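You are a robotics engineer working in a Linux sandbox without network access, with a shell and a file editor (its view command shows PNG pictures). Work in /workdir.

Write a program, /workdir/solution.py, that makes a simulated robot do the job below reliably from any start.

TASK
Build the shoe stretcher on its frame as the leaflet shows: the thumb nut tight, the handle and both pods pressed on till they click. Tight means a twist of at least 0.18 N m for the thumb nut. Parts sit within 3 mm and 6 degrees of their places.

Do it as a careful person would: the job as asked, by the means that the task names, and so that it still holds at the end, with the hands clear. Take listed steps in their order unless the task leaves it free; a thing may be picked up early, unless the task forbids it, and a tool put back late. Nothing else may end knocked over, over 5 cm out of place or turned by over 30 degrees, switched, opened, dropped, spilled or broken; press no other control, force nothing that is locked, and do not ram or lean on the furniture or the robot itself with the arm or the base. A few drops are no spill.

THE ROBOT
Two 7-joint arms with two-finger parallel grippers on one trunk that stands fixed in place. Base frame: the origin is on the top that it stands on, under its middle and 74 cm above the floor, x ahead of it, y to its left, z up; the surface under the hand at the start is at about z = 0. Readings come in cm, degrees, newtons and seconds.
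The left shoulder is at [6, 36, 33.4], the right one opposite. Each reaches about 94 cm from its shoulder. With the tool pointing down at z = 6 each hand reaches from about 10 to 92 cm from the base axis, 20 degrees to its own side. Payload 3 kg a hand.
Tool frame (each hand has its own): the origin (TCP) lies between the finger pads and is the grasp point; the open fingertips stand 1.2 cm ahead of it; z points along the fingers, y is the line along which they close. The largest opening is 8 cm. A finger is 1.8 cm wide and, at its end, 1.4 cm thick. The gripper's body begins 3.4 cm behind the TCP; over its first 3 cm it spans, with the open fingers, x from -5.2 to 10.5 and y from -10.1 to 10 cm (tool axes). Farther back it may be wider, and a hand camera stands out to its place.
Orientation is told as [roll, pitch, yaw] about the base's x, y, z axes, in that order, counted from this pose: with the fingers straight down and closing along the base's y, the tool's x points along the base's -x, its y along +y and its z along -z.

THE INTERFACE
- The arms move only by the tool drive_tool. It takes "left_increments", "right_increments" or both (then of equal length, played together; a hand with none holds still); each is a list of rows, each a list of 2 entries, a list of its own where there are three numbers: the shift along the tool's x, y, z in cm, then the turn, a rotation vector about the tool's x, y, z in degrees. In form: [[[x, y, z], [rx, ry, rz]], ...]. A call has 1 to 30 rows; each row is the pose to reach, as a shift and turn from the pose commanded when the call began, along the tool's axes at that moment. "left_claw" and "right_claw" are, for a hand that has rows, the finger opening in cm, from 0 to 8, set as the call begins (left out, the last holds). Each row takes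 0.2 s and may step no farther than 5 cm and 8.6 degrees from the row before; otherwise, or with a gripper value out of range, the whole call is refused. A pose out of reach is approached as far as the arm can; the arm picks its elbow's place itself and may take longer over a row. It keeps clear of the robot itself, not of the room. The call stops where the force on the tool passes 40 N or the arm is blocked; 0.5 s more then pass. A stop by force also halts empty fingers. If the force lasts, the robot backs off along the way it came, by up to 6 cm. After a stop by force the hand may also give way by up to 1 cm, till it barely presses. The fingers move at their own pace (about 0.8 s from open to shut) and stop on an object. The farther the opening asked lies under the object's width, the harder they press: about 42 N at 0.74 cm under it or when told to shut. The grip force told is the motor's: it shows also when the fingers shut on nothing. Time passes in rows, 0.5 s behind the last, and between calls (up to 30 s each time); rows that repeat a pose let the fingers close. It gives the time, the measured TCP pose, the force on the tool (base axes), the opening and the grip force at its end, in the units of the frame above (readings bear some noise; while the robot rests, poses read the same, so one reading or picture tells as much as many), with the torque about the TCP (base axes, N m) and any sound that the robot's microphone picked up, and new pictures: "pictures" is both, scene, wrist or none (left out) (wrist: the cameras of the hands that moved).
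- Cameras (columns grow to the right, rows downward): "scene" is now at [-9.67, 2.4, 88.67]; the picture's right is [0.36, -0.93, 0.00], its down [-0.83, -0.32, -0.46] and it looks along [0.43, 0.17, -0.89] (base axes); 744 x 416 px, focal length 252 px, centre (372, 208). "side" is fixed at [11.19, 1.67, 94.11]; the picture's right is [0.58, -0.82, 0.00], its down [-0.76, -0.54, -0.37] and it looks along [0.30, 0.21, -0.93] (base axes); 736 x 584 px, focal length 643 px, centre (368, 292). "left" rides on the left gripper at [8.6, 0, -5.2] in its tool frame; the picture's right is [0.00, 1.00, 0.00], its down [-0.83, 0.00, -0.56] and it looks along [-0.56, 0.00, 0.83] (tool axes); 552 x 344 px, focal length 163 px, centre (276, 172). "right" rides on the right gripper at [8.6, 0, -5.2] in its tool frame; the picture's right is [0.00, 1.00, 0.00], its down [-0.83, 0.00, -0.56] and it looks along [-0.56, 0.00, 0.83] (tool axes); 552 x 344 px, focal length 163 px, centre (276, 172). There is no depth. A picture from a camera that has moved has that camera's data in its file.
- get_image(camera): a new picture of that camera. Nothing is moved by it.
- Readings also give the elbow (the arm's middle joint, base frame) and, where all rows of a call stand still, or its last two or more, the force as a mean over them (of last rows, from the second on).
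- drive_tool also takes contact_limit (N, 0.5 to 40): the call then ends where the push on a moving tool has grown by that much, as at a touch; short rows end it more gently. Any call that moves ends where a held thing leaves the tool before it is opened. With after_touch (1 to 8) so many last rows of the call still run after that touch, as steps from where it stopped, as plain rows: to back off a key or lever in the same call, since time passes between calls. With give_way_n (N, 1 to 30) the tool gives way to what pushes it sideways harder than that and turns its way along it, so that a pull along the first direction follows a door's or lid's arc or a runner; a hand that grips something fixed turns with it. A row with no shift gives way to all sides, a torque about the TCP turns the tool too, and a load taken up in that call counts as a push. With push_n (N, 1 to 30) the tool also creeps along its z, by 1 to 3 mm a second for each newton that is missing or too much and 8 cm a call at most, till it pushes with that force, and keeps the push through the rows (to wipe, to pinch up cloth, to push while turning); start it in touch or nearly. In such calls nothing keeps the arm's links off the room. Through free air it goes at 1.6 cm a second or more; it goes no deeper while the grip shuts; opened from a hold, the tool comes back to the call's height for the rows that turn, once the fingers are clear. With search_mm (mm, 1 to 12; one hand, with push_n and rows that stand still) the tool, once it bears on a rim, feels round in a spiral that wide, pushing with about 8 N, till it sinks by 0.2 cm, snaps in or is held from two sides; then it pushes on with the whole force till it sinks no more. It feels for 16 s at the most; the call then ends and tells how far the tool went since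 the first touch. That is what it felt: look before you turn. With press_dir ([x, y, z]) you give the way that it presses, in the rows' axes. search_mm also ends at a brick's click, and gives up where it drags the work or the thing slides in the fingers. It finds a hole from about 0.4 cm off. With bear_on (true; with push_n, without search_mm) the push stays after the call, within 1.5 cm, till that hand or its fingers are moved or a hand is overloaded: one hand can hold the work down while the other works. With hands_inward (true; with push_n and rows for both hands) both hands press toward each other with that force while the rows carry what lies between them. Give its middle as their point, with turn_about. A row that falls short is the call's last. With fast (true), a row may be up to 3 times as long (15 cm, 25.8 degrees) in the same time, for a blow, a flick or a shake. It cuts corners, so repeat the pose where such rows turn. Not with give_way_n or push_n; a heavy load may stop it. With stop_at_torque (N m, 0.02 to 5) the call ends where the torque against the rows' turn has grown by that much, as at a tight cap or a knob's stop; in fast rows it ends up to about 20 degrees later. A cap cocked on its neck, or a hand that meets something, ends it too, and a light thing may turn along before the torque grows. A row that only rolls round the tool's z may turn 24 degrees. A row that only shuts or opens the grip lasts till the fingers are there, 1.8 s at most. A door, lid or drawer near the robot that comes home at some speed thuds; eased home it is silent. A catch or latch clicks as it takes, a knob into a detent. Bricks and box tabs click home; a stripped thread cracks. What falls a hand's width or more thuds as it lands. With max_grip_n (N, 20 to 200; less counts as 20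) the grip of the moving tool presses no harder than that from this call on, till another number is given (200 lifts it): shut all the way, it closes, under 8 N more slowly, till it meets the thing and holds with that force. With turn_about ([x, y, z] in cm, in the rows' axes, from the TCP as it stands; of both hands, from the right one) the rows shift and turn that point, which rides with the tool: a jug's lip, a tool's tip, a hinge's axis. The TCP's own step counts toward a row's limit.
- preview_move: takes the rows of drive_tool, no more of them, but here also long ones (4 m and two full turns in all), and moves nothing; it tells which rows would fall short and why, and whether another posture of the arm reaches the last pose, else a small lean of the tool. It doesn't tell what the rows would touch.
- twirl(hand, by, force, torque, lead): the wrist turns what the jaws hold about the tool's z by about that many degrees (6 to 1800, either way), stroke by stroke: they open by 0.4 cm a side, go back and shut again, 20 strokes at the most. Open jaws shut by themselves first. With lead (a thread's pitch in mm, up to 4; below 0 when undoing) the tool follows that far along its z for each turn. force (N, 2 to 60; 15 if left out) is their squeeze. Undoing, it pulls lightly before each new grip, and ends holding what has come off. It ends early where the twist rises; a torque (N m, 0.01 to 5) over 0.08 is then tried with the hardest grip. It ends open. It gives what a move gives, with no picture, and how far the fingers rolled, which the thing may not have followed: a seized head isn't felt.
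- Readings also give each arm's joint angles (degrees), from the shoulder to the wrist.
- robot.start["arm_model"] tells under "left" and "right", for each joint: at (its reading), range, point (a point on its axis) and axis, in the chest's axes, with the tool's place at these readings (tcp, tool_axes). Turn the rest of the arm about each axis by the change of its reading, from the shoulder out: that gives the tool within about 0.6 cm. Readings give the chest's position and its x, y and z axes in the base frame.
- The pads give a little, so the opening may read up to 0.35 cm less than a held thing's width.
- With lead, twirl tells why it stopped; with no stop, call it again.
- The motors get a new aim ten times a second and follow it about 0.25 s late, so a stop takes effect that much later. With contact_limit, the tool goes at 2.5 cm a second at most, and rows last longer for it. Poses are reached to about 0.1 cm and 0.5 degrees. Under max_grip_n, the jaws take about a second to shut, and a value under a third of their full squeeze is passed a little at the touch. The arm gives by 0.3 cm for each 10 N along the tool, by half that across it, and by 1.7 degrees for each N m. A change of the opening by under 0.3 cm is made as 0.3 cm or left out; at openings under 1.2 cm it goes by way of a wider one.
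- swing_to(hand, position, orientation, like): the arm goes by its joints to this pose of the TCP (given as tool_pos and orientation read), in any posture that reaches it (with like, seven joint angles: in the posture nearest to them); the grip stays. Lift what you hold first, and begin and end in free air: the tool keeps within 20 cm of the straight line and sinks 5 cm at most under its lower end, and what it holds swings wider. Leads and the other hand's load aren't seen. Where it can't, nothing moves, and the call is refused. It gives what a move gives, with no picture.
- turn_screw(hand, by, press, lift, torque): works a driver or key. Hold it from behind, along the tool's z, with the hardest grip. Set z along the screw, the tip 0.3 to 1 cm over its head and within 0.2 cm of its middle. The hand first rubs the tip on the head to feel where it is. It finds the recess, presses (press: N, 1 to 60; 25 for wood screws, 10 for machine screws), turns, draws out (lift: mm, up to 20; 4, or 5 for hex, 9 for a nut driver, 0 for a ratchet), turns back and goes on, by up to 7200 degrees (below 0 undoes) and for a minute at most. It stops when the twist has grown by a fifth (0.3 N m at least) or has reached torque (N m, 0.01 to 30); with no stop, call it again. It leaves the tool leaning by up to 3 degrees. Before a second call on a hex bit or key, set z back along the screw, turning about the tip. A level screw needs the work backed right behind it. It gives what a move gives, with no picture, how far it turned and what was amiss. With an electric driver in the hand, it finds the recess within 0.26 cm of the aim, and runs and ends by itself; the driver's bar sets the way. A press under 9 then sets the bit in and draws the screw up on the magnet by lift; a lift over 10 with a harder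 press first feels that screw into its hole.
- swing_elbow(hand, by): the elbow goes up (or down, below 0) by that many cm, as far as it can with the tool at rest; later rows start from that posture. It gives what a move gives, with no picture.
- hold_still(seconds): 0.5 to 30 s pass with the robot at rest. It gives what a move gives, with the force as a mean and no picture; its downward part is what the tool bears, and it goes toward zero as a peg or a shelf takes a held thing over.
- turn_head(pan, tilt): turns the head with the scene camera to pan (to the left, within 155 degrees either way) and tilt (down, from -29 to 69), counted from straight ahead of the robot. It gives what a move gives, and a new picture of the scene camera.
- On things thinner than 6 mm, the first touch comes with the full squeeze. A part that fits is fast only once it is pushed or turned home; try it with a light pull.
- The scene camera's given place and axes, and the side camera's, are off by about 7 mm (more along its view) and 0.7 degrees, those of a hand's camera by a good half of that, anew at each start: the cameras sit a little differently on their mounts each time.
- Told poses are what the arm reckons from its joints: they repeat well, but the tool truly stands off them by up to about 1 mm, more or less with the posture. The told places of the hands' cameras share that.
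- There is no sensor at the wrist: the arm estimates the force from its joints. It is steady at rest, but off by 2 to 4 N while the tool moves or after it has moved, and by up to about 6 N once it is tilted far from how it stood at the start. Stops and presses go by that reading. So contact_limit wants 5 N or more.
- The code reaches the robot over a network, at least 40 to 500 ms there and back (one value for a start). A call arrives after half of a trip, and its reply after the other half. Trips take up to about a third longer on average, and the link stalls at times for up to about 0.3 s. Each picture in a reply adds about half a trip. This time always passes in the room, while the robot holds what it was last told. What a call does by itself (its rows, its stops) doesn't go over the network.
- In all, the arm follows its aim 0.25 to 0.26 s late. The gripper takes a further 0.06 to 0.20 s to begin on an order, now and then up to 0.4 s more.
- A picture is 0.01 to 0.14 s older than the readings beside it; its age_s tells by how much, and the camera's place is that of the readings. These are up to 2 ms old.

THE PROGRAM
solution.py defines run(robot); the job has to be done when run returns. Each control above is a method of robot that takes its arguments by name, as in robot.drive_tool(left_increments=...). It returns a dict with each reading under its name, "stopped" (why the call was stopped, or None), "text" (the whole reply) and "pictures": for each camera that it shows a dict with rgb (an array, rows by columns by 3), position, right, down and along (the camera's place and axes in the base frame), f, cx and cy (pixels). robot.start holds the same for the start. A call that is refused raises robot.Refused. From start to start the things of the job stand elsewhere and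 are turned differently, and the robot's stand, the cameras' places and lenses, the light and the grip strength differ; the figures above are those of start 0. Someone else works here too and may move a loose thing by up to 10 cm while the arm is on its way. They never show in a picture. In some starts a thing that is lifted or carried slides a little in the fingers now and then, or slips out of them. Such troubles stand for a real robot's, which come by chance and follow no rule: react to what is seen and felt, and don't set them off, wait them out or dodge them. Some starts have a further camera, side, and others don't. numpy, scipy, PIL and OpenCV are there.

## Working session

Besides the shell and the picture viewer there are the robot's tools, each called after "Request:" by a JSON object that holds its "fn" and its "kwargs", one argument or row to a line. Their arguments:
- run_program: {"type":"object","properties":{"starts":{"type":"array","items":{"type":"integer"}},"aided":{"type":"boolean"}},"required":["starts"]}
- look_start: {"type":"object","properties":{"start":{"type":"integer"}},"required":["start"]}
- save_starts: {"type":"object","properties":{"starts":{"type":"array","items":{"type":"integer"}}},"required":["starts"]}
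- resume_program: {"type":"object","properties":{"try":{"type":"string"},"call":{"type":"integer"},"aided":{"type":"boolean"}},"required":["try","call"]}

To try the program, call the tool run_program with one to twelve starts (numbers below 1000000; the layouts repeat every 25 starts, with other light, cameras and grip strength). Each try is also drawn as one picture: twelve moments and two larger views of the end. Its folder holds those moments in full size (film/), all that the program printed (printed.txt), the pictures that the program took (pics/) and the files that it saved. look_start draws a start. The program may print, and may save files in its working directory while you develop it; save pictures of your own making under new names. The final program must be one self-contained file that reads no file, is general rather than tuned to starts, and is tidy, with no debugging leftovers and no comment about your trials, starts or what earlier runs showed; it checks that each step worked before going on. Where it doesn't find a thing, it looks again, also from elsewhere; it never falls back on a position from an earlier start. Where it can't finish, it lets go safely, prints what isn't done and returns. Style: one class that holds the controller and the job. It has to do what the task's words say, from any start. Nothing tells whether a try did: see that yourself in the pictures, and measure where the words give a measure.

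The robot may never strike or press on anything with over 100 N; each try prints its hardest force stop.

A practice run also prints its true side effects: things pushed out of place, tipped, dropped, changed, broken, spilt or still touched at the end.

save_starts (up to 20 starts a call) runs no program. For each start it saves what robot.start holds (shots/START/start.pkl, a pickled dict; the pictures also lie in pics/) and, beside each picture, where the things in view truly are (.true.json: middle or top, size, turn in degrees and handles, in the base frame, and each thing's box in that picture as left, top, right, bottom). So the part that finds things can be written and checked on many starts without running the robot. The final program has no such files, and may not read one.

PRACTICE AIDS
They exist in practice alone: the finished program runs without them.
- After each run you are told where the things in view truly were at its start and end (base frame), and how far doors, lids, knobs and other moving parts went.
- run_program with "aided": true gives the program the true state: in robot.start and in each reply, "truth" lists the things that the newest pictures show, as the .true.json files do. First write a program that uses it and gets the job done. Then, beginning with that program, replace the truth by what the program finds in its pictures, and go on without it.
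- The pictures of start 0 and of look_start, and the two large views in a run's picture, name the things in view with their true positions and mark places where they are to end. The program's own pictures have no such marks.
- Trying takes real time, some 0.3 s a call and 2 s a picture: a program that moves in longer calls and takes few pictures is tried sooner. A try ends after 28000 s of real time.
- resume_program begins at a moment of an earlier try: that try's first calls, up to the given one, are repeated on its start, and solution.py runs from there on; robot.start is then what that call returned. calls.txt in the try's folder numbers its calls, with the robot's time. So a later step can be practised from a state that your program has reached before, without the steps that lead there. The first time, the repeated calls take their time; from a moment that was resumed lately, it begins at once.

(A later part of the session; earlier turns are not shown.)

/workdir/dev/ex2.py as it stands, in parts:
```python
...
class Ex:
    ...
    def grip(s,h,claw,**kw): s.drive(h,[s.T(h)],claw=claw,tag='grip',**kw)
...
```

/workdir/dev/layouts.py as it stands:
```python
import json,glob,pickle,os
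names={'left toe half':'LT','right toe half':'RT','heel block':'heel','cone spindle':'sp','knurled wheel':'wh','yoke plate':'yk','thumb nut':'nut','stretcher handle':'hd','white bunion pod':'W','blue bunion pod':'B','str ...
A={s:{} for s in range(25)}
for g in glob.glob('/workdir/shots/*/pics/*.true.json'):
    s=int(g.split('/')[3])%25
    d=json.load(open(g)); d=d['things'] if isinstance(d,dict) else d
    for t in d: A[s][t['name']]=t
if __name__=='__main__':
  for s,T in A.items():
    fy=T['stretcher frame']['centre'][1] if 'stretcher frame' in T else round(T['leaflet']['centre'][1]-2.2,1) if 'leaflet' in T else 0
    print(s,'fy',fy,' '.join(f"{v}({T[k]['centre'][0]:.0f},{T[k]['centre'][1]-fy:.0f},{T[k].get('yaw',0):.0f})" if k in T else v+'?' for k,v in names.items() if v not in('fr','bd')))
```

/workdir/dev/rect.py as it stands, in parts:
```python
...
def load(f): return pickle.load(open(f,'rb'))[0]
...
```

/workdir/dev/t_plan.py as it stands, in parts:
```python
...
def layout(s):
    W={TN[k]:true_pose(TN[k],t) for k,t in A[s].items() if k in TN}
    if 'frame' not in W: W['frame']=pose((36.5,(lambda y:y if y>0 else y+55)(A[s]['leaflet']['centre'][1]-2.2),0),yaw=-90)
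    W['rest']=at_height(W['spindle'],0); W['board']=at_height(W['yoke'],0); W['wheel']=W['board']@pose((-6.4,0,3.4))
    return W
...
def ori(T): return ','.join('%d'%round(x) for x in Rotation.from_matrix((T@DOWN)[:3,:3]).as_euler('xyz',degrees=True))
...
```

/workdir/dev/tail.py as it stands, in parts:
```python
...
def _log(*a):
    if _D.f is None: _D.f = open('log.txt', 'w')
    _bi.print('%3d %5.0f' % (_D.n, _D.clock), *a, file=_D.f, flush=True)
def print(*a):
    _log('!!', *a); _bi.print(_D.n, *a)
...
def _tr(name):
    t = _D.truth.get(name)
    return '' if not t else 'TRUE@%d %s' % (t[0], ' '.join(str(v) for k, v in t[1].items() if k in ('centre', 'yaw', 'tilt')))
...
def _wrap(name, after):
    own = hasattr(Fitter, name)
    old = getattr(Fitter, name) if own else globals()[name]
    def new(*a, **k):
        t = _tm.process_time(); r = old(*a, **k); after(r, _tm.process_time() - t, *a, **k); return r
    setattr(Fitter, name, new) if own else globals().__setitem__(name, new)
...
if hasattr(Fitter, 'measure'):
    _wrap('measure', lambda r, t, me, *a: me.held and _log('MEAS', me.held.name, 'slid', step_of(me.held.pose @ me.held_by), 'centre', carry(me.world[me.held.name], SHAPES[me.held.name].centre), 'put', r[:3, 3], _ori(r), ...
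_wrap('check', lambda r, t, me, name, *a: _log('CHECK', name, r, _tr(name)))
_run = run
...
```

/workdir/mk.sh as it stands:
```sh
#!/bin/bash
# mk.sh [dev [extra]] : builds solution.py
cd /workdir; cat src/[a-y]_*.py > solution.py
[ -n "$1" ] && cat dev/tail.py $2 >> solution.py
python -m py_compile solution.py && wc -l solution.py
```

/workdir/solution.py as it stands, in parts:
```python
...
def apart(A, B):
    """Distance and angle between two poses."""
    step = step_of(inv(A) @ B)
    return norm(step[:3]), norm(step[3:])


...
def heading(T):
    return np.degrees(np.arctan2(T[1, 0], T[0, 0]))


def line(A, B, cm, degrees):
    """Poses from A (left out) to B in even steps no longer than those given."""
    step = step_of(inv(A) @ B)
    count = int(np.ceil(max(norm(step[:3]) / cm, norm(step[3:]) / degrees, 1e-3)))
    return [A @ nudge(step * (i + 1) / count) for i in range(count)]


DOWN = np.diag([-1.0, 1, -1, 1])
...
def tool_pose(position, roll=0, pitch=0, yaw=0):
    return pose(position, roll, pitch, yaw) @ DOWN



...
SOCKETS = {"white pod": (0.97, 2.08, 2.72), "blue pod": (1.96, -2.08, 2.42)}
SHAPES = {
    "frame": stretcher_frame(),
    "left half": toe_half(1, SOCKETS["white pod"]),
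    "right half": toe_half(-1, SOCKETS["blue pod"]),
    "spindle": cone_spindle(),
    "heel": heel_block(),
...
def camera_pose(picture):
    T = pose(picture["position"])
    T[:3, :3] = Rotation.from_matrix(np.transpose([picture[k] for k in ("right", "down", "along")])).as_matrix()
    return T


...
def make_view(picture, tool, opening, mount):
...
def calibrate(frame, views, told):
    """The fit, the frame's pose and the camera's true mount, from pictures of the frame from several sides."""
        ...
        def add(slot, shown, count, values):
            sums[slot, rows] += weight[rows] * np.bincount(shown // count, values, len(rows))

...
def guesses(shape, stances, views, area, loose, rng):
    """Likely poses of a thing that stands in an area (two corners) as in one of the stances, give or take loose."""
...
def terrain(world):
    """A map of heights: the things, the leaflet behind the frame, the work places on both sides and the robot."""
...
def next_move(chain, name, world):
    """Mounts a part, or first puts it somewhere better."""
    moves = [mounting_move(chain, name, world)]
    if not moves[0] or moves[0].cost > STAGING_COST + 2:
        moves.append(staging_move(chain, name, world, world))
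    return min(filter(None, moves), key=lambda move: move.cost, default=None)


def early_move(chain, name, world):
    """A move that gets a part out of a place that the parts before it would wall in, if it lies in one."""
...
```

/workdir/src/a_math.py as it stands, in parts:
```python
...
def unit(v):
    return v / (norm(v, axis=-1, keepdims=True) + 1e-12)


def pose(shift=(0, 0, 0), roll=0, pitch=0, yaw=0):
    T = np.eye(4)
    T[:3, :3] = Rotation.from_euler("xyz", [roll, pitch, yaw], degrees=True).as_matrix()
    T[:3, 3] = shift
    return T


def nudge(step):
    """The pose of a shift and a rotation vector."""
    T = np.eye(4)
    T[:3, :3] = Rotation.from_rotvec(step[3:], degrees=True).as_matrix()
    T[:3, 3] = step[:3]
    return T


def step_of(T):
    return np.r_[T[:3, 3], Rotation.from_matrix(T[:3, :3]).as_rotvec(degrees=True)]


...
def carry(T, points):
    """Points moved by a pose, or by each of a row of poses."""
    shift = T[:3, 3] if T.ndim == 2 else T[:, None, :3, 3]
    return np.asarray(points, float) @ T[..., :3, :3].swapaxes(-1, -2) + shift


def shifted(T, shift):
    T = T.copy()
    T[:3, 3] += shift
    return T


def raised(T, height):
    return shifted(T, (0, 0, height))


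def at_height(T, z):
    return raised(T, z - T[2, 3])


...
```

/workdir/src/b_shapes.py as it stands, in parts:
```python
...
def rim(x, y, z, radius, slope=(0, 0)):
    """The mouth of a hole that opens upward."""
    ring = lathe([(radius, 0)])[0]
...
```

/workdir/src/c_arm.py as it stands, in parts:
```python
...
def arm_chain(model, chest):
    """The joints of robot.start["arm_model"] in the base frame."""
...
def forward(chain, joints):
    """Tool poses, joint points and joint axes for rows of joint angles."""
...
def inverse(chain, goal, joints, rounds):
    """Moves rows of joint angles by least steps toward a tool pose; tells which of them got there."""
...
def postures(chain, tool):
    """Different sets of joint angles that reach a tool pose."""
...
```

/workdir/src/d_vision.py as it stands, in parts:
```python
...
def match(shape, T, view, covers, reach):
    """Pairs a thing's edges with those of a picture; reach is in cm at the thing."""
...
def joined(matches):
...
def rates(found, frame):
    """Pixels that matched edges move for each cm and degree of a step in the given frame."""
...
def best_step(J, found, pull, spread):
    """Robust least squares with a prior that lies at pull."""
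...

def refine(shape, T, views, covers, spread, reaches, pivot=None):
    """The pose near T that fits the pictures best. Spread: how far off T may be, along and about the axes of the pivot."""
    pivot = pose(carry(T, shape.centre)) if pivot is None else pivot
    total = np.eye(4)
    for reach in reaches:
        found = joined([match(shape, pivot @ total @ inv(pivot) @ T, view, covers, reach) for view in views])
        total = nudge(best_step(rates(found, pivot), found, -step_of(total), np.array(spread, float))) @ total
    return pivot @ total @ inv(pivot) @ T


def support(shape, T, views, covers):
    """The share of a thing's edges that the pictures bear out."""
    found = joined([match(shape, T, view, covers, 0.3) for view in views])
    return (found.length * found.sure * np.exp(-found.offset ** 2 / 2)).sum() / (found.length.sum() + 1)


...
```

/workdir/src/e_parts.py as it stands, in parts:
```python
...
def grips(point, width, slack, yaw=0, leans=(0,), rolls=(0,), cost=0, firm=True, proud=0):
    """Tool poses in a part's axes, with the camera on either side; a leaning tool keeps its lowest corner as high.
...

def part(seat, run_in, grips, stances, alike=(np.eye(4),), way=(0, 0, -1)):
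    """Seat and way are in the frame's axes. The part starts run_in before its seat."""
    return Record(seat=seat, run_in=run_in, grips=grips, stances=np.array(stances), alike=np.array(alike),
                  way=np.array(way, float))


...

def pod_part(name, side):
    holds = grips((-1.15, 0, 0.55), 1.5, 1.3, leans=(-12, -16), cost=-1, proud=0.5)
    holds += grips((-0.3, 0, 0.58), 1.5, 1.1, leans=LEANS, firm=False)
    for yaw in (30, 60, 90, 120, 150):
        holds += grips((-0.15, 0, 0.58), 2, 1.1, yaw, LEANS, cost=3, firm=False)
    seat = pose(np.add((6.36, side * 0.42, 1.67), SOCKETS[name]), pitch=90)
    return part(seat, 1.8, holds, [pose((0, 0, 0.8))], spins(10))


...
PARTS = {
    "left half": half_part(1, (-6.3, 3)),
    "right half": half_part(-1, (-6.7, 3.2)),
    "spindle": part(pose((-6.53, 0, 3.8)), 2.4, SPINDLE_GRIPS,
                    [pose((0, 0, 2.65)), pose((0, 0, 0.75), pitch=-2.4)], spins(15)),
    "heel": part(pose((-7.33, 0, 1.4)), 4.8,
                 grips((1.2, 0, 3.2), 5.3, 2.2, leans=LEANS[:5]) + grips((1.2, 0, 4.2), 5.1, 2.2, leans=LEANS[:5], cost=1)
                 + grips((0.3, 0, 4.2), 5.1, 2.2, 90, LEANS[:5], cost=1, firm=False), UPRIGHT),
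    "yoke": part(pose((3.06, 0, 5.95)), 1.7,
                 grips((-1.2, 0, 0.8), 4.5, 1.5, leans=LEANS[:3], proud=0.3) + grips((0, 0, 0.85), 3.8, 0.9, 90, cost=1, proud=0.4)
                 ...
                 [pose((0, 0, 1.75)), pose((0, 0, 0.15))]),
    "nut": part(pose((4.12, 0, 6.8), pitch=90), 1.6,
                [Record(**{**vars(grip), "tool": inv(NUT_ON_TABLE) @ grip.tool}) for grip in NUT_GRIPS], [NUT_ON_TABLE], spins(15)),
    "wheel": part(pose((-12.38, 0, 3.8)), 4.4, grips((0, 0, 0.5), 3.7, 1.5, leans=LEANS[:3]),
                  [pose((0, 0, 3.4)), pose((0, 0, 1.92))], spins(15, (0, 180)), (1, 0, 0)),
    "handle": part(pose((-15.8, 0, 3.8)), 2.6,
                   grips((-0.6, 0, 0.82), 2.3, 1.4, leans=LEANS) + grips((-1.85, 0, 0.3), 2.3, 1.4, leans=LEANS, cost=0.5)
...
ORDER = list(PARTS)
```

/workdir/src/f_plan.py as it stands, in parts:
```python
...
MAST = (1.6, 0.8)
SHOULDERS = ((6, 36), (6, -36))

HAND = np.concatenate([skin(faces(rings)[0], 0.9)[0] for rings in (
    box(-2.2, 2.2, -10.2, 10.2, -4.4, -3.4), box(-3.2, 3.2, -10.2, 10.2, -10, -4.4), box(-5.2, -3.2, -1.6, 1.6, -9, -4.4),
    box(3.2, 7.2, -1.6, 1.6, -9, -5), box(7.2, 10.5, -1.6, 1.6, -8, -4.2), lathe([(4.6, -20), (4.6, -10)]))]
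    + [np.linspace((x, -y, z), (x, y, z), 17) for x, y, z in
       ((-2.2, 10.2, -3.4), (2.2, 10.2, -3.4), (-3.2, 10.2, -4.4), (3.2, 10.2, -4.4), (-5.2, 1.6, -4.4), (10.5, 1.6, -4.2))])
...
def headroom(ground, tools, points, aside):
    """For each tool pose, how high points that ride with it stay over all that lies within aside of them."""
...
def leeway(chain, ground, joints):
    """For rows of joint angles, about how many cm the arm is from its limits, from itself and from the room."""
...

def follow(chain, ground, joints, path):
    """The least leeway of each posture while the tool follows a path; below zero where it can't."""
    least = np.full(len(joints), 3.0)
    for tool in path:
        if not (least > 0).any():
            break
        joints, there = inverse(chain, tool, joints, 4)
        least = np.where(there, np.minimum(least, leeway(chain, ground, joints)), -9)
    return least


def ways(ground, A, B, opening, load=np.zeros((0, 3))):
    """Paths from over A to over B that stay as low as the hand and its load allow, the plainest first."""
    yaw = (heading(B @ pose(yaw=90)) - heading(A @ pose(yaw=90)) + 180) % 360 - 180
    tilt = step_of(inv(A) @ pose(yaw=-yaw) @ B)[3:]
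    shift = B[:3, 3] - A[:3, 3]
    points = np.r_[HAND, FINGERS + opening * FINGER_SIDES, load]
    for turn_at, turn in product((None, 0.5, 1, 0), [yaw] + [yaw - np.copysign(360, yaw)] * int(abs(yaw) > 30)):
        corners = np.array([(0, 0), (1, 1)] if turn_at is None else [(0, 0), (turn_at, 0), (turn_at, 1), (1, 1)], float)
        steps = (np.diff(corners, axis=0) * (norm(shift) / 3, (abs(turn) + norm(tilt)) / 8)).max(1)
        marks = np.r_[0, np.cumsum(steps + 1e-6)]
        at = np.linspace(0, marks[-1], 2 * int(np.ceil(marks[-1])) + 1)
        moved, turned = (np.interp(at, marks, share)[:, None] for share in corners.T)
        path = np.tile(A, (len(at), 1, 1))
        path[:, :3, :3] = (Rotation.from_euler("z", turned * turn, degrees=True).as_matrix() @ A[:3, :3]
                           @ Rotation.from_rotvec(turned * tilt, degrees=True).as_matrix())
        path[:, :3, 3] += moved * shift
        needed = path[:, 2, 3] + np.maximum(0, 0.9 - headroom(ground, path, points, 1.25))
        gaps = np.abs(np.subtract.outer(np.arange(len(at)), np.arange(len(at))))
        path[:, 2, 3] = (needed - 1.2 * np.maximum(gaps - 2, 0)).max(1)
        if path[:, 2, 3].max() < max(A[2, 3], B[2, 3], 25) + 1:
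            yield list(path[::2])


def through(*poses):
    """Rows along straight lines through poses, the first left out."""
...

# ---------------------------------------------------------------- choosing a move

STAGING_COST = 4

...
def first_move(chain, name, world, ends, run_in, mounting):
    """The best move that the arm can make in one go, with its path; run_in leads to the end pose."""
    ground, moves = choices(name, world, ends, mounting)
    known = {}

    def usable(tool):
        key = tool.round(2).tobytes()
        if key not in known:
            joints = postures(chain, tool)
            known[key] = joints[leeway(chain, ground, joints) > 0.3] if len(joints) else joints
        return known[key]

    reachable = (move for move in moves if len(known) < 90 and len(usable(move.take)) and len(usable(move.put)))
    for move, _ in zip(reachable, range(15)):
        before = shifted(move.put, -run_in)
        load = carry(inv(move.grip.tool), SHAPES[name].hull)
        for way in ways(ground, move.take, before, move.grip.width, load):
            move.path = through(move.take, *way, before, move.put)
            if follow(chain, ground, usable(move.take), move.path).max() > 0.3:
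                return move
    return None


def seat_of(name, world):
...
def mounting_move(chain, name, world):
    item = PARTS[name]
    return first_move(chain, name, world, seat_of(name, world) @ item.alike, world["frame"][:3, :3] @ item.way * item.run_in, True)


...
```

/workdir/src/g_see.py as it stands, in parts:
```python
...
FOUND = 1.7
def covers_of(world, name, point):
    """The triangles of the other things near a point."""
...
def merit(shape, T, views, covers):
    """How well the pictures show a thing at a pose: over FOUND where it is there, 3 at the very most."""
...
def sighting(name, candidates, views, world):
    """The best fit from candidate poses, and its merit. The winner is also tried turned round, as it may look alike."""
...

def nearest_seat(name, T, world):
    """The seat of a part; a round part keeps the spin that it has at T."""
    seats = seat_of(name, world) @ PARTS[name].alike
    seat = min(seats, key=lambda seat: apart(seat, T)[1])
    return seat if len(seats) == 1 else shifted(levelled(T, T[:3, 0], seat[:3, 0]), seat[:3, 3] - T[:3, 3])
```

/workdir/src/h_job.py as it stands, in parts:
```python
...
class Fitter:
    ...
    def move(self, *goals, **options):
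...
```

```bash
cd /workdir && python - <<'E'
def sub(path, a, b, new):
    s=open(path).read(); i=s.index(a); j=s.index(b,i) if b else len(s); open(path,'w').write(s[:i]+new+s[j:])
sub('src/d_vision.py','def refine(','def support(','''def correction(things, views, spread, reaches, pivot):
    """The motion that fits things (shape, pose, covers) to the pictures. Spread: its likely size in the axes of the pivot."""
    total = np.eye(4)
    for reach in reaches:
        motion = pivot @ total @ inv(pivot)
        found = joined([match(shape, motion @ T, view, covers, reach) for (shape, T, covers), view in product(things, views)])
        total = nudge(best_step(rates(found, pivot), found, -step_of(total), np.array(spread, float))) @ total
    return pivot @ total @ inv(pivot)


def refine(shape, T, views, covers, spread, reaches, pivot=None):
    pivot = pose(carry(T, shape.centre)) if pivot is None else pivot
    return correction([(shape, T, covers)], views, spread, reaches, pivot) @ T


''')
sub('src/e_parts.py','def part(','def pod_part','''def part(seat, gates, grips, stances, alike=(np.eye(4),), way=(0, 0, -1), drop=0):
    """Seat and way are in the frame's axes. Gates: how far before its seat the part meets a pin or a rim.

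    A part with a drop is let go that far over its seat and slides down its pins.
    """
    return Record(seat=seat, gates=gates, run_in=gates[0] + GATE_GAP, grips=grips, stances=np.array(stances),
                  alike=np.array(alike), way=np.array(way, float), drop=drop)


GATE_GAP = 0.4
LEANS = (0, -15, 15, -30, 30, -45, 45)
UPRIGHT = [np.eye(4)]


def half_part(side, firm_from, drop):
    holds = []
    for x, y, z, width in ((-3.6, 1.5, 2.9, 3), (0.2, 1.9, 2.5, 3.5), (2.8, 1.75, 2.3, 3.25)):
        holds += grips((x, side * y, z), width, 2, leans=LEANS[:3], firm=x > firm_from, proud=0.1)
        holds += grips((x, side * y, z - 0.2), width, 2, leans=LEANS[3:], firm=False, cost=1)
    return part(pose((6.36, side * 0.42, 1.4)), (4.9, 1.7), holds, UPRIGHT, drop=drop)


''')
s=open('src/e_parts.py').read()
for a,b in (('part(seat, 1.8, holds','part(seat, (0.9,), holds'),('half_part(1, (-6.3, 3))','half_part(1, 0, 0)'),('half_part(-1, (-6.7, 3.2))','half_part(-1, 2, 2.2)'),
  ('3.8)), 2.4, SPINDLE','3.8)), (1.8,), SPINDLE'),('1.4)), 4.8,','1.4)), (4.2,),'),('5.95)), 1.7,','5.95)), (1.1,),'),('pitch=90), 1.6,','pitch=90), (0.8,),'),('3.8)), 4.4,','3.8)), (3.2,),'),('3.8)), 2.6,','3.8)), (1.5,),')):
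    assert a in s,a; s=s.replace(a,b)
open('src/e_parts.py','w').write(s)
sub('src/f_plan.py','def follow(','def ways(','''def follow(chain, ground, joints, path):
    """For each posture, the least leeway while the tool follows a path (below zero where it can't) and the last angles."""
    least = np.full(len(joints), 3.0)
    for tool in path:
        if not (least > 0).any():
            break
        joints, there = inverse(chain, tool, joints, 4)
        least = np.where(there, np.minimum(least, leeway(chain, ground, joints)), -9)
    return least, joints


''')
s=open('src/f_plan.py').read()
s=s.replace("if follow(chain, ground, usable(move.take), move.path).max() > 0.3:","if follow(chain, ground, usable(move.take), move.path)[0].max() > 0.3:")
s=s.replace('''    return first_move(chain, name, world, seat_of(name, world) @ item.alike, world["frame"][:3, :3] @ item.way * item.run_in, True)''','''    ends = raised(seat_of(name, world), item.drop) @ item.alike
    return first_move(chain, name, world, ends, world["frame"][:3, :3] @ item.way * (item.run_in - item.drop), True)''')
s=s.replace('''

# ---------------------------------------------------------------- choosing a move''','''

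def retreats(chain, ground, tool, joints):
    """Paths from a tool pose up into free air, each with a posture at its top and a merit."""
    outward, found = unit(np.r_[tool[:2, 3] - chain.point[0, :2], 0]), []
    for height, out in product((26, 20, 15), (0, 7, 14)):
        top = shifted(at_height(tool, max(tool[2, 3], height)), out * outward)
        path = through(tool, *next(ways(ground, tool, top, 8), []), top)
        least, last = follow(chain, ground, joints, path)
        found += [Record(path=path, joints=last[k], merit=min(least[k], 1.5) + height / 15 - out / 30) for k in np.flatnonzero(least > 0)]
    return found


def swings(chain, ground, tool, joints, goal, ahead):
    """Ways to a goal that change the posture in free air: a path up, the postures to swing to and a path down."""
    def clear(before, after):
        sweep = np.linspace(before, after, 16)
        return headroom(ground, forward(chain, sweep)[0], HAND, 1.25).min() > 5 and leeway(chain, ground, sweep).min() > -0.5

    arrivals = postures(chain, goal)
    least = np.minimum(follow(chain, ground, arrivals, [goal, *ahead])[0], 1.5)
    arrivals = arrivals[least > max(0, least.max(initial=0) - 0.5)]
    pairs = sorted(product(retreats(chain, ground, tool, joints), retreats(chain, ground, goal, arrivals)),
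                   key=lambda pair: norm(pair[0].joints - pair[1].joints) / 300 - pair[0].merit - pair[1].merit)
    for via, (up, down) in product(([], [HOME]), pairs[:40] + pairs[40::len(pairs) // 40 + 1]):
        stops = [up.joints, *via, down.joints]
        if all(map(clear, stops, stops[1:])):
            yield up.path, stops[1:], [*down.path[-2::-1], goal]


# ---------------------------------------------------------------- choosing a move''')
s=s.replace("SHOULDERS = ((6, 36), (6, -36))","SHOULDERS = ((6, 36), (6, -36))\nHOME = np.array([15, -20, 0, 135, 0, 65, -45.0])")
open('src/f_plan.py','w').write(s)
E
python - <<'E'
exec(open('/workdir/dev/lib.py').read())
S=pickle.load(open('/workdir/shots/0/start.pkl','rb')); chain=arm_chain(S['arm_model']['left'],S['chest position'])
print(forward(chain,HOME[None])[0])
E
```

```text
[[[-0.5   0.87 -0.   48.53]
  [ 0.87  0.5   0.   24.62]
  [ 0.   -0.   -1.   36.45]
  [ 0.    0.    0.    1.  ]]]
```

```bash
cd /workdir && sed -i 's/for x, y, z, width in ((-3.6, 1.5, 2.9, 3), (0.2, 1.9, 2.5, 3.5), (2.8, 1.75, 2.3, 3.25))/for x, y, z, width in ((-3.6, 1.5, 2.9, 3), (0.2, 1.9, 2.5, 3.5), (2.8, 1.75, 2.35, 3.25))/' src/e_parts.py && cat >> src/g_see.py <<'E'


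def lag(name, T, seat, way):
    """How far the hindmost point of a part at T still is from its seat."""
    hull = SHAPES[name].hull
    return ((carry(seat, hull) - carry(T, hull)) @ way).max()


def assembly_seen(world, mounted, view):
    """The pose of the frame in one picture, told by the frame and all that is mounted on it."""
    things = [(SHAPES[name], world[name], covers_of(world, name, carry(world[name], SHAPES[name].centre)))
              for name in ("frame", *mounted)]
    return correction(things, [view], (0.1, 0.1, 0.1, 0.2, 0.2, 0.2), (0.25, 0.15, 0.15), view.tool) @ world["frame"]


def held_seen(name, T, world, view):
    """The pose of a held part that may have slid or tipped since it was at T, and its support."""
    shape, covers = SHAPES[name], covers_of(world, name, T[:3, 3])
    starts = [view.tool @ pose((0, 0, slide), pitch=tip) @ inv(view.tool) @ T for slide, tip in ((0, 0), (0.4, 0), (0, -7), (0, 7))]
    fits = [refine(shape, start, [view], covers, (0.3, 0.1, 0.3, 2, 5, 2), (0.5, 0.3, 0.2, 0.15, 0.15), view.tool) for start in starts]
    scores = [support(shape, fit, [view], covers) - 0.02 * bool(k) for k, fit in enumerate(fits)]
    return fits[np.argmax(scores)], max(scores)
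E
cat > src/h_job.py <<'E'


# ---------------------------------------------------------------- the robot at work

UP = np.array([0, 0, 1.0])
SURVEY = ((-16, -2, 19, 0), (2, -2, 14, 0), (24, -2, 19, 0), (29, -1, 19, -90), (3, -1, 14, -90), (-15, -1, 19, -90),
          (-14, -4, 19, -179), (0, 1, 14, -179), (22, -1, 19, -179))
PROBES = ((0, 0), (0, 0), (0.17, 0), (-0.17, 0), (0, 0.17), (0, -0.17))


def off_part(tool):
    """The way up that keeps the fingers evenly on both sides of what is between them."""
    return unit(UP - tool[2, 1] * tool[:3, 1])


class Fitter:
    """Drives the left arm through the job. A step that goes wrong raises RuntimeError and is tried afresh."""

    def __init__(self, robot):
        self.robot, self.state = robot, robot.start
        self.chain = arm_chain(robot.start["arm_model"]["left"], robot.start["chest position"])
        self.told_mount = self.mount = inv(self.tool) @ camera_pose(robot.start["pictures"]["left"])
        self.world = {}
        self.mounted = []
        self.held = None
        self.misses = dict.fromkeys(PARTS, 0)
        self.rng = np.random.default_rng(0)

    # ------------------------------------------------------------ moving

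    @property
    def tool(self):
        return tool_pose(self.state["left_tool_pos"], *self.state["left_orientation"])

    @property
    def joints(self):
        return np.array([self.state["left_joint angles"]], float)

    @property
    def opening(self):
        return self.state["left_opening"]

    def drive(self, path, **options):
        """Plays poses as rows and tells whether all of them were played."""
        for first in range(0, len(path), 20):
            rows = [step_of(inv(self.tool) @ T).reshape(2, 3).tolist() for T in path[first:first + 20]]
            self.state = self.robot.drive_tool(left_increments=rows, **options)
            if self.held and (self.opening < 0.3 or "left the tool" in (self.state["stopped"] or "")):
                name = self.held.name
                self.world[name], self.held = self.tool @ self.held.pose, None
                raise RuntimeError(f"the {name} slipped out of the fingers")
            if self.state["stopped"] or any("out of reach" in key for key in self.state):
                return False
        return True

    def move(self, *goals, **options):
        return self.drive(through(self.tool, *goals), **options)

    def ease(self, goal, force=8):
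        """Moves gently and stops at a touch."""
        return self.drive(line(self.tool, goal, 0.4, 2), contact_limit=force)

    def set_fingers(self, opening):
        self.drive([self.tool], left_claw=float(np.clip(opening, 0, 8)))

    def ground(self):
        return terrain({name: T for name, T in self.world.items() if not (self.held and name == self.held.name)})

    def travel(self, goal, ahead=(), opening=None):
        """Goes to a pose clear of everything, in a posture from which the poses ahead can be followed."""
        ground, claw = self.ground(), {} if opening is None else {"left_claw": opening}
        load = carry(self.held.pose, SHAPES[self.held.name].hull) if self.held else np.zeros((0, 3))
        for _ in range(3):
            for way in ways(ground, self.tool, goal, max(self.opening, opening or 0), load):
                if follow(self.chain, ground, self.joints, through(self.tool, *way, goal) + list(ahead))[0] > 0:
                    if way[0][2, 3] > self.tool[2, 3] + 0.3:
                        self.move(way[0])
                    if self.move(*way[1:], goal, **claw):
                        return
                    break
            else:
                if self.held or not self.change_posture(ground, goal, ahead):
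                    break
        raise RuntimeError("no way to a pose was found")

    def change_posture(self, ground, goal, ahead):
        """Swings the empty hand, high over the table, into a posture that suits a goal and the poses ahead."""
        for up, stops, down in swings(self.chain, ground, self.tool, self.joints, goal, ahead):
            self.drive(up)
            try:
                for joints, tool in zip(stops, forward(self.chain, np.array(stops))[0]):
                    angles = Rotation.from_matrix((tool @ DOWN)[:3, :3]).as_euler("xyz", degrees=True)
                    self.state = self.robot.swing_to(hand="left", position=tool[:3, 3].tolist(),
                                                     orientation=angles.tolist(), like=joints.tolist())
            except self.robot.Refused:
                pass
            return True
        return False

    def park_right_arm(self):
        tool = tool_pose(self.state["right_tool_pos"], *self.state["right_orientation"])
        rows = [step_of(inv(tool) @ T).reshape(2, 3).tolist() for T in through(tool, at_height(tool, 36), tool_pose((38, -52, 36)))]
        self.state = self.robot.drive_tool(right_increments=rows)

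    # ------------------------------------------------------------ looking

    def look(self):
        picture = self.robot.get_image(camera="left")["pictures"]["left"]
        return make_view(picture, camera_pose(picture) @ inv(self.told_mount), self.opening, self.mount)

    def search(self, name, views, area, hints=(), loose=0):
        """Looks for a thing in an area of the pictures and notes it if it is there."""
        stances = PARTS[name].stances if name in PARTS else np.array(UPRIGHT)
        score, T = sighting(name, [*hints, *guesses(SHAPES[name], stances, views, area, loose, self.rng)], views, self.world)
        if score > FOUND:
            self.world[name] = T
        return score > FOUND

    def survey(self):
        """Finds the frame, sets the camera right by it and finds the parts round it."""
        for y in (22, 45, 0):
            self.move(tool_pose((36, y, 32)))
            if self.search("frame", [self.look()], ((15, y - 42), (55, y + 42))):
                break
        else:
            raise RuntimeError("the frame was not found")
        x, y = self.world["frame"][:2, 3]
        views = []
        for dy, dx, z, yaw in SURVEY:
            self.move(tool_pose((x + dx, y + dy, z), yaw=max(yaw, np.degrees(np.arctan2(y + dy - 36, x + dx - 6)) - 200)))
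            views.append(self.look())
        _, self.world["frame"], self.mount = calibrate(self.world["frame"], views, self.mount)
        area = ((x - 29, y - 27), (x + 29, y + 38))
        for name in ("left half", "right half", "heel", "spindle", "wheel", "nut", "yoke", "handle", "white pod", "blue pod"):
            hints = {"handle": [at_height(self.world["spindle"] @ pose((-13.75, 0, 0)), 2.58)] if "spindle" in self.world else [],
                     "yoke": [at_height(self.world["wheel"] @ pose(yaw=yaw) @ pose((6.4, 0, 0)), 1.75) for yaw in (0, 180)]
                     if "wheel" in self.world else []}
            any(self.search(name, views, area, hints.get(name, ())) for _ in range(3))
        for holder, name in (("rest", "spindle"), ("board", "yoke")):
            if name in self.world:
                self.world[holder] = at_height(self.world[name], 0)

    def find(self, name):
        """Looks for a part round the place where it was last."""
        for centre in (self.world.pop(name)[:2, 3],) if name in self.world else ():
            views = []
            for yaw in (0, -90, -170):
                try:
                    self.travel(tool_pose((*centre, 17), yaw=yaw) @ pose((2, 0, 0)))
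                except RuntimeError:
                    continue
                views.append(self.look())
                if len(views) > 1 and self.search(name, views, (centre - 13, centre + 13)):
                    return
        raise RuntimeError(f"the {name} was not found")

    # ------------------------------------------------------------ handling

    def pick(self, name, move):
        hover = shifted(move.take, 4.5 * off_part(move.take))
        self.travel(hover, through(hover, move.take) + move.path, move.grip.opening)
        score, seen = sighting(name, [self.world[name]], [self.look()], self.world)
        if score < FOUND:
            self.find(name)
            raise RuntimeError(f"the {name} was not where it had been seen")
        self.world[name] = seen
        take = min(seen @ PARTS[name].alike @ move.grip.tool, key=lambda T: apart(T, move.take)[1])
        shift, turn = apart(take, move.take)
        if shift > 0.6 or turn > 12:
            raise RuntimeError(f"the {name} was not where it had been seen")
        self.move(shifted(take, 3 * off_part(take)))
        self.ease(take, 10)
        if apart(self.tool, take)[0] > 0.35:
            self.move(hover)
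            raise RuntimeError(f"the fingers did not get round the {name}")
        self.set_fingers(0)
        if abs(self.opening - move.grip.width) > 0.7 or self.opening < 0.3:
            self.set_fingers(move.grip.opening)
            self.move(hover)
            raise RuntimeError(f"the {name} did not come between the fingers")
        self.held = Record(name=name, grip=move.grip, origin=take @ inv(move.grip.tool), pose=inv(move.grip.tool))

    def let_go(self, gap=0.7):
        name = self.held.name
        self.world[name], self.held = self.tool @ self.held.pose, None
        self.set_fingers(self.opening + gap)
        self.drive(line(self.tool, shifted(self.tool, 4.5 * off_part(self.tool)), 1.2, 2))

    def put_down(self, end):
        name = self.held.name
        self.travel(raised(end @ inv(self.held.pose), 2), [end @ inv(self.held.pose)])
        self.measure()
        put = end @ inv(self.held.pose)
        self.move(raised(put, 1))
        self.ease(raised(put, -0.05))
        self.let_go(1.2)
        self.world[name] = end

    def measure(self):
        """Takes the held part and the frame from one picture: the tool pose that seats the part, and the part's lag."""
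        name, view = self.held.name, self.look()
        T, self.held.support = held_seen(name, view.tool @ self.held.pose, self.world, view)
        self.held.pose, self.world[name] = inv(view.tool) @ T, T
        frame = assembly_seen(self.world, self.mounted, view)
        seat = nearest_seat(name, T, frame)
        return seat @ inv(self.held.pose), lag(name, T, seat, frame[:3, :3] @ PARTS[name].way)

    def aim(self, way, gap):
        """Brings the held part in line with its seat, that far before it; gives the tool pose that seats it."""
        for _ in range(4):
            put, _ = self.measure()
            if apart(self.held.pose, inv(self.held.grip.tool))[1] > 20:
                raise RuntimeError(f"the {self.held.name} has turned in the fingers")
            goal = shifted(put, -way * gap)
            shift, turn = apart(self.tool, goal)
            self.move(goal)
            if shift < 0.12 and turn < 1:
                break
        return put

    def aim_toe(self, put):
        """Turns a toe half about its long pin till it stands over the short one."""
        name = self.held.name
        self.measure()
        seat, T = seat_of(name, self.world), self.world[name]
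        pin = carry(T, (-4.44, np.sign(SHAPES[name].centre[1]) * 1.17, 0))
        turn = pose(pin, yaw=heading(inv(T) @ seat)) @ pose(-pin)
        goal = turn @ self.tool
        self.move(goal)
        return at_height(goal, put[2, 3])

    def advance(self, put, way, gap):
        """Goes on till the part should be that far before its seat, and tells whether it came along."""
        self.ease(shifted(put, -way * gap))
        return self.measure()[1] < gap + 0.33

    def seat(self, name, move):
        """Brings the held part onto its seat, as far as it goes under a light push."""
        item, axes = PARTS[name], self.world["frame"][:3, :3]
        way = axes @ item.way
        before = shifted(move.put, -way * (item.run_in - item.drop))
        self.travel(before, through(before, move.put))
        for _ in range(4):
            put = self.aim(way, item.run_in)
            probe = np.insert(PROBES[self.misses[name] % len(PROBES)], np.abs(item.way).argmax(), 0)
            put = shifted(put, axes @ probe)
            self.move(shifted(put, -way * item.run_in))
            if self.advance(put, way, item.gates[0] - ENTRY[name]):
                break
            self.misses[name] += 1
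            self.move(shifted(self.tool, -way * (GATE_GAP + 0.5)))
        else:
            raise RuntimeError(f"the {name} would not go on")
        if len(item.gates) > 1:
            self.ease(shifted(put, -way * max(item.gates[1] + GATE_GAP, item.drop)))
            put = self.aim_toe(put)
        if not item.drop and name not in ("nut", "handle", *SOCKETS):
            self.advance(put, way, 0)
        return put, way

    def tighten(self):
        for _ in range(8):
            self.state = self.robot.twirl(hand="left", by=720, force=20, torque=0.3, lead=1.0)
            if "torque asked" in self.state["text"]:
                return
            seat = seat_of("nut", self.world)
            self.move(tool_pose((*seat[:2, 3], self.tool[2, 3]), yaw=heading(self.tool @ DOWN)))
        raise RuntimeError("the nut did not come tight")

    def push(self, direction, force):
        self.drive([self.tool] * 15, push_n=force, press_dir=(direction @ self.tool[:3, :3]).tolist())

    def mount_part(self, name, move):
        put, way = self.seat(name, move)
        if name == "nut":
            self.held = None
            self.tighten()
            self.drive(line(self.tool, raised(self.tool, 4.5), 1.2, 2))
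        elif name == "handle":
            self.ease(put)
            self.push(way, 30)
            self.measure()
            self.let_go()
        elif name in SOCKETS:
            self.let_go()
            self.check(name)
            top = carry(seat_of(name, self.world), (-1.14, 0, 0))
            press = tool_pose(top + 1.2 * UP, yaw=-90)
            self.travel(raised(press, 2.5), [press], 0.0)
            self.look()
            self.ease(press)
            self.push(-UP, 30)
            self.move(raised(press, 4.5))
        else:
            self.let_go()
        self.check(name)
        self.mounted.append(name)

    def check(self, name):
        item, view = PARTS[name], self.look()
        frame = assembly_seen(self.world, self.mounted, view)
        seat, way = nearest_seat(name, self.world[name], frame), frame[:3, :3] @ item.way
        covers = covers_of(self.world, name, seat[:3, 3])
        fits = [refine(SHAPES[name], shifted(seat, -way * gap), [view], covers, (0.2, 0.2, 0.3, 2, 2, 2), (0.3, 0.2, 0.15))
                for gap in np.arange(0, item.run_in, 0.5)]
        scores = [support(SHAPES[name], T, [view], covers) for T in fits]
        self.world[name] = nearest_seat(name, self.world[name], self.world["frame"])
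        return np.array(scores), step_of(inv(seat) @ fits[np.argmax(scores)])

    def handle(self, name, move):
        self.pick(name, move)
        try:
            self.mount_part(name, move) if move.mounting else self.put_down(move.end)
        except RuntimeError:
            if self.held:
                self.put_down(self.held.origin)
            else:
                self.find(name)
            raise

    def work(self):
        self.park_right_arm()
        self.survey()
        for name in ORDER:
            if name in ("heel", "nut", *SOCKETS) and name in self.world:
                for _ in range(3):
                    move = early_move(self.chain, name, self.world)
                    try:
                        move and self.handle(name, move)
                        break
                    except RuntimeError as trouble:
                        print(trouble)
        for name in ORDER:
            for _ in range(7):
                try:
                    if name not in self.world:
                        self.find(name)
                    move = next_move(self.chain, name, self.world)
                    if not move:
                        raise RuntimeError(f"no way to take the {name}")
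                    self.handle(name, move)
                    if move.mounting:
                        break
                except RuntimeError as trouble:
                    print(trouble)
            else:
                print("Not done:", name)
                if name in ("left half", "right half", "spindle"):
                    return


ENTRY = {"left half": 0.55, "right half": 0.55, "spindle": 1.1, "heel": 0.6, "yoke": 0.55, "nut": 0.15, "wheel": 0.7, "handle": 0.6,
         "white pod": 0.45, "blue pod": 0.45}


def run(robot):
    Fitter(robot).work()
E
python - <<'E'
s=open('/workdir/src/g_see.py').read()
s=s.replace("def nearest_seat(name, T, world):","def nearest_seat(name, T, frame):").replace("seats = seat_of(name, world) @ PARTS[name].alike","seats = frame @ PARTS[name].seat @ PARTS[name].alike")
open('/workdir/src/g_see.py','w').write(s)
s=open('/workdir/dev/tail.py').read()
i=s.index("    _wrap('measure'"); j=s.index("_wrap('check'")
s=s[:i]+"""    _wrap('measure', lambda r, t, me, *a: me.held and _log('MEAS', me.held.name, 's%.2f' % me.held.support, 'slid', step_of(me.held.pose @ me.held.grip.tool), 'lag %.2f' % r[1], 'togo', r[0][:3, 3] - me.tool[:3, 3], step_of(inv(me.tool) @ r[0])[3:], 'c', carry(me.world[me.held.name], SHAPES[me.held.name].centre), _tr(me.held.name), '%.1fs' % t))
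"""+s[j:]
s=s.replace("_log('CHECK', name, r, _tr(name))","_log('CHECK', name, *r, _tr(name))")
open('/workdir/dev/tail.py','w').write(s)
E
cat > dev/lint.py <<'E'
"""Undefined names and unused definitions in a file."""
import ast,builtins,sys,re
src=open(sys.argv[1]).read(); tree=ast.parse(src)
defined=set(dir(builtins))
for n in ast.walk(tree):
    if isinstance(n,(ast.FunctionDef,ast.ClassDef)): defined.add(n.name)
    elif isinstance(n,ast.arg): defined.add(n.arg)
    elif isinstance(n,ast.Name) and not isinstance(n.ctx,ast.Load): defined.add(n.id)
    elif isinstance(n,ast.alias): defined.add((n.asname or n.name).split('.')[0])
    elif isinstance(n,ast.ExceptHandler) and n.name: defined.add(n.name)
print('undefined',{n.id for n in ast.walk(tree) if isinstance(n,ast.Name) and n.id not in defined})
top=[n.name for n in ast.walk(tree) if isinstance(n,ast.FunctionDef)]+[t.id for n in tree.body if isinstance(n,ast.Assign) for t in n.targets if isinstance(t,ast.Name)]
print('unused',[t for t in top if len(re.findall(r'\b'+t+r'\b',src))<2])
attrs=set(re.findall(r'self\.(\w+)',src)); have=set(top)|{n.attr for n in ast.walk(tree) if isinstance(n,ast.Attribute) and isinstance(n.ctx,ast.Store)}
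print('self?',attrs-have)
E
./mk.sh; python dev/lint.py solution.py
```

```text
1384 solution.py
undefined set()
unused ['run', '__init__']
self? set()
```

```bash
cd /workdir && cat > dev/mock.py <<'E'
"""Kinematic dry run of the job on true layouts, without vision."""
exec(open('/workdir/dev/t_plan.py').read().split("if __name__")[0])
class Robot:
    class Refused(Exception): pass
    def __init__(s): s.q=HOME[None].copy(); s.o=8; s.w=0; s.n=0; s.swings=0; s.start={**S,**s.read()}; s.short=0
    def read(s,**k):
        T=forward(chain,s.q)[0][0]
        return {'left_tool_pos':T[:3,3],'left_orientation':Rotation.from_matrix((T@DOWN)[:3,:3]).as_euler('xyz',degrees=True),'left_joint angles':s.q[0],'left_opening':s.o,'stopped':None,'text':'torque asked','left_ft_force':[0,0,0],**k}
    def drive_tool(s,left_increments=(),left_claw=None,**k):
        s.n+=1; T=forward(chain,s.q)[0][0]; last=np.zeros(6)
        if left_claw is not None: s.o=max(left_claw,s.w); s.w=0
        for r in left_increments:
            d,a=apart(nudge(last),nudge(np.ravel(r))); last=np.ravel(r); assert d<=5 and a<=8.6,(d,a)
            q,ok=inverse(chain,T@nudge(last),s.q,8)
            if not ok[0]: s.short+=1; return s.read(**{'out of reach':1})
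            s.q=q
        return s.read()
    def swing_to(s,like,**k): s.q=np.array([like]); s.swings+=1; return s.read()
    def twirl(s,**k): s.o+=.8; return s.read()
class Dry(Fitter):
    def park_right_arm(s): pass
    def look(s): return None
    def survey(s): s.world=dict(s.true)
    def find(s,name): s.world[name]=s.true[name]
    def pick(s,name,move): s.robot.width=move.grip.width; s.notes.append(name[:2]+('' if move.mounting else '*')+'%.0f'%move.cost); s.hovering=True; Fitter.pick(s,name,move)
    def set_fingers(s,o):
        if o==0 and getattr(s,'hovering',0): s.robot.w=s.robot.width; s.hovering=False
        Fitter.set_fingers(s,o)
    def measure(s):
        n=s.held.name; T=s.world[n]=s.tool@s.held.pose; seat=nearest_seat(n,T,s.world['frame'])
        return seat@inv(s.held.pose),lag(n,T,seat,s.world['frame'][:3,:3]@PARTS[n].way)
    def check(s,n): s.world[n]=nearest_seat(n,s.world[n],s.world['frame'])
def sighting(name,c,v,w): return 2.5,c[0]
import builtins
for k in eval(sys.argv[1]):
    r=Robot(); me=Dry(r); me.true=layout(k); me.notes=[]; t=time.time()
    def print(*a): me.notes.append('!'+' '.join(map(str,a))[:22]+'!')
    me.work(); builtins.print(k,' '.join(me.notes)[:400],'| calls',r.n,'swings',r.swings,'short',r.short,'%.0fs'%(time.time()-t),flush=True)
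E
export OMP_NUM_THREADS=1; (timeout 560 python dev/mock.py "range(1,13)" > /tmp/m1.txt 2>&1 &) ; timeout 560 python dev/mock.py "range(13,25)" > /tmp/m2.txt 2>&1; cat /tmp/m1.txt /tmp/m2.txt
```

```text
1 wh*10 le0 !no way to a pose was f! le0 !no way to a pose was f! le0 !no way to a pose was f! le0 !no way to a pose was f! le0 !no way to a pose was f! le0 !no way to a pose was f! le0 !no way to a pose was f! !Not done: left half! | calls 10 swings 0 short 0 12s
2 le0 ri0 sp2 !no way to a pose was f! sp2 !no way to a pose was f! sp2 !no way to a pose was f! sp2 !no way to a pose was f! sp2 !no way to a pose was f! sp2 !no way to a pose was f! sp2 !no way to a pose was f! !Not done: spindle! | calls 27 swings 0 short 0 22s
3 !no way to take the lef! !no way to take the lef! !no way to take the lef! !no way to take the lef! !no way to take the lef! !no way to take the lef! !no way to take the lef! !Not done: left half! | calls 0 swings 0 short 0 13s
4 le0 ri0 sp2 !no way to a pose was f! sp2 !no way to a pose was f! sp2 !no way to a pose was f! sp2 !no way to a pose was f! sp2 !no way to a pose was f! sp2 !no way to a pose was f! sp2 !no way to a pose was f! !Not done: spindle! | calls 28 swings 1 short 0 16s
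5 le*7 le0 ri*4 ri0 sp2 !no way to a pose was f! sp2 !no way to a pose was f! sp2 !no way to a pose was f! sp2 !no way to a pose was f! sp2 !no way to a pose was f! sp2 !no way to a pose was f! sp2 !no way to a pose was f! !Not done: spindle! | calls 48 swings 1 short 0 21s
6 le0 ri0 sp*7 !no way to a pose was f! sp*7 !no way to a pose was f! sp*7 !no way to a pose was f! sp*7 !no way to a pose was f! sp*7 !no way to a pose was f! sp*7 !no way to a pose was f! sp*7 !no way to a pose was f! !Not done: spindle! | calls 27 swings 0 short 0 29s
7 le0 ri0 sp3 !no way to a pose was f! sp3 !no way to a pose was f! sp3 !no way to a pose was f! sp3 !no way to a pose was f! sp3 !no way to a pose was f! sp3 !no way to a pose was f! sp3 !no way to a pose was f! !Not done: spindle! | calls 27 swings 0 short 0 15s
8 le*14 le2 ri0 sp1 !no way to a pose was f! sp1 !no way to a pose was f! sp1 !no way to a pose was f! sp1 !no way to a pose was f! sp1 !no way to a pose was f! sp1 !no way to a pose was f! sp1 !no way to a pose was f! !Not done: spindle! | calls 39 swings 1 short 0 13s
9 le0 ri0 sp2 !no way to a pose was f! sp2 !no way to a pose was f! sp2 !no way to a pose was f! sp2 !no way to a pose was f! sp2 !no way to a pose was f! sp2 !no way to a pose was f! sp2 !no way to a pose was f! !Not done: spindle! | calls 27 swings 0 short 0 16s
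10 le4 ri0 sp5 !no way to a pose was f! sp5 !no way to a pose was f! sp5 !no way to a pose was f! sp5 !no way to a pose was f! sp5 !no way to a pose was f! sp5 !no way to a pose was f! sp5 !no way to a pose was f! !Not done: spindle! | calls 27 swings 0 short 0 20s
11 le1 ri0 sp2 !no way to a pose was f! sp2 !no way to a pose was f! sp2 !no way to a pose was f! sp2 !no way to a pose was f! sp2 !no way to a pose was f! sp2 !no way to a pose was f! sp2 !no way to a pose was f! !Not done: spindle! | calls 28 swings 1 short 0 21s
12 le0 ri0 sp2 !no way to a pose was f! sp2 !no way to a pose was f! sp2 !no way to a pose was f! sp2 !no way to a pose was f! sp2 !no way to a pose was f! sp2 !no way to a pose was f! sp2 !no way to a pose was f! !Not done: spindle! | calls 27 swings 0 short 0 14s
13 le0 ri0 sp3 !no way to a pose was f! sp3 !no way to a pose was f! sp3 !no way to a pose was f! sp3 !no way to a pose was f! sp3 !no way to a pose was f! sp3 !no way to a pose was f! sp3 !no way to a pose was f! !Not done: spindle! | calls 28 swings 1 short 0 48s
14 le*5 le0 !no way to take the rig! !no way to take the rig! !no way to take the rig! !no way to take the rig! !no way to take the rig! !no way to take the rig! !no way to take the rig! !Not done: right half! | calls 24 swings 0 short 0 67s
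15 bl*11 le1 ri0 sp2 !no way to a pose was f! sp2 !no way to a pose was f! sp2 !no way to a pose was f! sp2 !no way to a pose was f! sp2 !no way to a pose was f! sp2 !no way to a pose was f! sp2 !no way to a pose was f! !Not done: spindle! | calls 38 swings 1 short 0 21s
16 le0 ri0 sp*5 !no way to a pose was f! sp*5 !no way to a pose was f! sp*5 !no way to a pose was f! sp*5 !no way to a pose was f! sp*5 !no way to a pose was f! sp*5 !no way to a pose was f! sp*5 !no way to a pose was f! !Not done: spindle! | calls 27 swings 0 short 0 36s
17 le*12 le1 ri0 sp2 !no way to a pose was f! sp2 !no way to a pose was f! sp2 !no way to a pose was f! sp2 !no way to a pose was f! sp2 !no way to a pose was f! sp2 !no way to a pose was f! sp2 !no way to a pose was f! !Not done: spindle! | calls 37 swings 0 short 0 13s
18 !no way to take the lef! !no way to take the lef! !no way to take the lef! !no way to take the lef! !no way to take the lef! !no way to take the lef! !no way to take the lef! !Not done: left half! | calls 0 swings 0 short 0 7s
19 le0 ri0 sp2 !no way to a pose was f! sp2 !no way to a pose was f! sp2 !no way to a pose was f! sp2 !no way to a pose was f! sp2 !no way to a pose was f! sp2 !no way to a pose was f! sp2 !no way to a pose was f! !Not done: spindle! | calls 27 swings 0 short 0 19s
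20 le*17 le1 ri0 !no way to a pose was f! ri0 !no way to a pose was f! ri0 !no way to a pose was f! ri0 !no way to a pose was f! ri0 !no way to a pose was f! ri0 !no way to a pose was f! ri0 !no way to a pose was f! !Not done: right half! | calls 24 swings 0 short 0 9s
21 le4 ri0 sp2 !no way to a pose was f! sp2 !no way to a pose was f! sp2 !no way to a pose was f! sp2 !no way to a pose was f! sp2 !no way to a pose was f! sp2 !no way to a pose was f! sp2 !no way to a pose was f! !Not done: spindle! | calls 27 swings 0 short 0 11s
22 bl*14 le0 !no way to a pose was f! le0 !no way to a pose was f! le0 !no way to a pose was f! le0 !no way to a pose was f! le0 !no way to a pose was f! le0 !no way to a pose was f! le0 !no way to a pose was f! !Not done: left half! | calls 10 swings 0 short 1 10s
23 wh*7 !no way to a pose was f! wh*7 !no way to a pose was f! wh*7 !no way to a pose was f! !no way to take the lef! !no way to take the lef! !no way to take the lef! !no way to take the lef! !no way to take the lef! !no way to take the lef! !no way to take the lef! !Not done: left half! | calls 0 swings 0 short 0 21s
24 !no way to take the lef! !no way to take the lef! !no way to take the lef! !no way to take the lef! !no way to take the lef! !no way to take the lef! !no way to take the lef! !Not done: left half! | calls 0 swings 0 short 0 7s
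```

```bash
cd /workdir && cat > dev/t_dbg.py <<'E'
exec(open('/workdir/dev/t_plan.py').read().split("if __name__")[0])
W=layout(int(sys.argv[1])); name=sys.argv[2]
for n in ORDER[:ORDER.index(name)]: W[n]=seat_of(n,W)
m=next_move(chain,name,W); print(m.cost,m.take[:3,3],ori(m.take),m.put[:3,3],ori(m.put))
g=terrain(W); hover=raised(m.take,4.5); ahead=through(hover,m.take)+m.path
g0=terrain({k:v for k,v in W.items() if k!=name})
J=postures(chain,m.take); l=follow(chain,g0,J,m.path)[0]; print('take\n',np.c_[J,l][l>0].round(1)[:6])
J=postures(chain,hover); print('hover\n',np.c_[J,follow(chain,g,J,[hover,*ahead])[0]].round(1)[:8])
A=J[follow(chain,g,J,[hover,*ahead])[0]>0]
R=retreats(chain,g,hover,A); print(len(R),[(r.path[-1][2,3].round(),r.joints.round()) for r in R[:4]])
for r in R[:3]:
    sw=np.linspace(HOME,r.joints,16); print(headroom(g,forward(chain,sw)[0],HAND,1.25).round(),leeway(chain,g,sw).round(1))
E
python dev/t_dbg.py 2 spindle
```

```text
2.333333333333332 [24.24 22.9   3.22] 0,0,87 [36.5  18.93  4.42] 0,0,90
take
 [[  38.    17.   -15.8  158.4 -138.9   -6.9 -111.1    0.4]
 [  33.5   17.5   13.5  156.8  146.8   -7.3  -13.7    0.7]
 [  37.9   17.7  -11.8  156.  -151.7   -7.5  -94.5    0.9]
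 [  34.1   16.5   16.9  159.8  132.6   -6.5    4.6    0.1]
 [  38.1   17.4  -13.9  157.1 -145.5   -7.3 -102.5    0.7]]
hover
 [[  -9.1   12.6   56.8  159.5  141.5  -17.1   -8.6   -9. ]
 [ -80.2  -22.6   99.9  165.6 -113.6  -24.5 -136.8   -9. ]
 [  58.2    9.8  -28.4  156.4 -162.5  -15.6  -79.6   -0. ]
 [  58.2    9.8  -28.4  156.4 -162.5  -15.6  -79.6   -0. ]
 [ -15.2   14.2   64.5  161.   134.3  -18.    -0.1   -9. ]
 [ -31.4   28.    82.8  167.   106.9  -29.1   28.3   -9. ]
 [  58.2    9.8  -28.4  156.4 -162.5  -15.6  -79.6   -0. ]
 [   4.    10.6   40.1  157.4  154.5  -16.   -24.7    0.3]]
0 []
```

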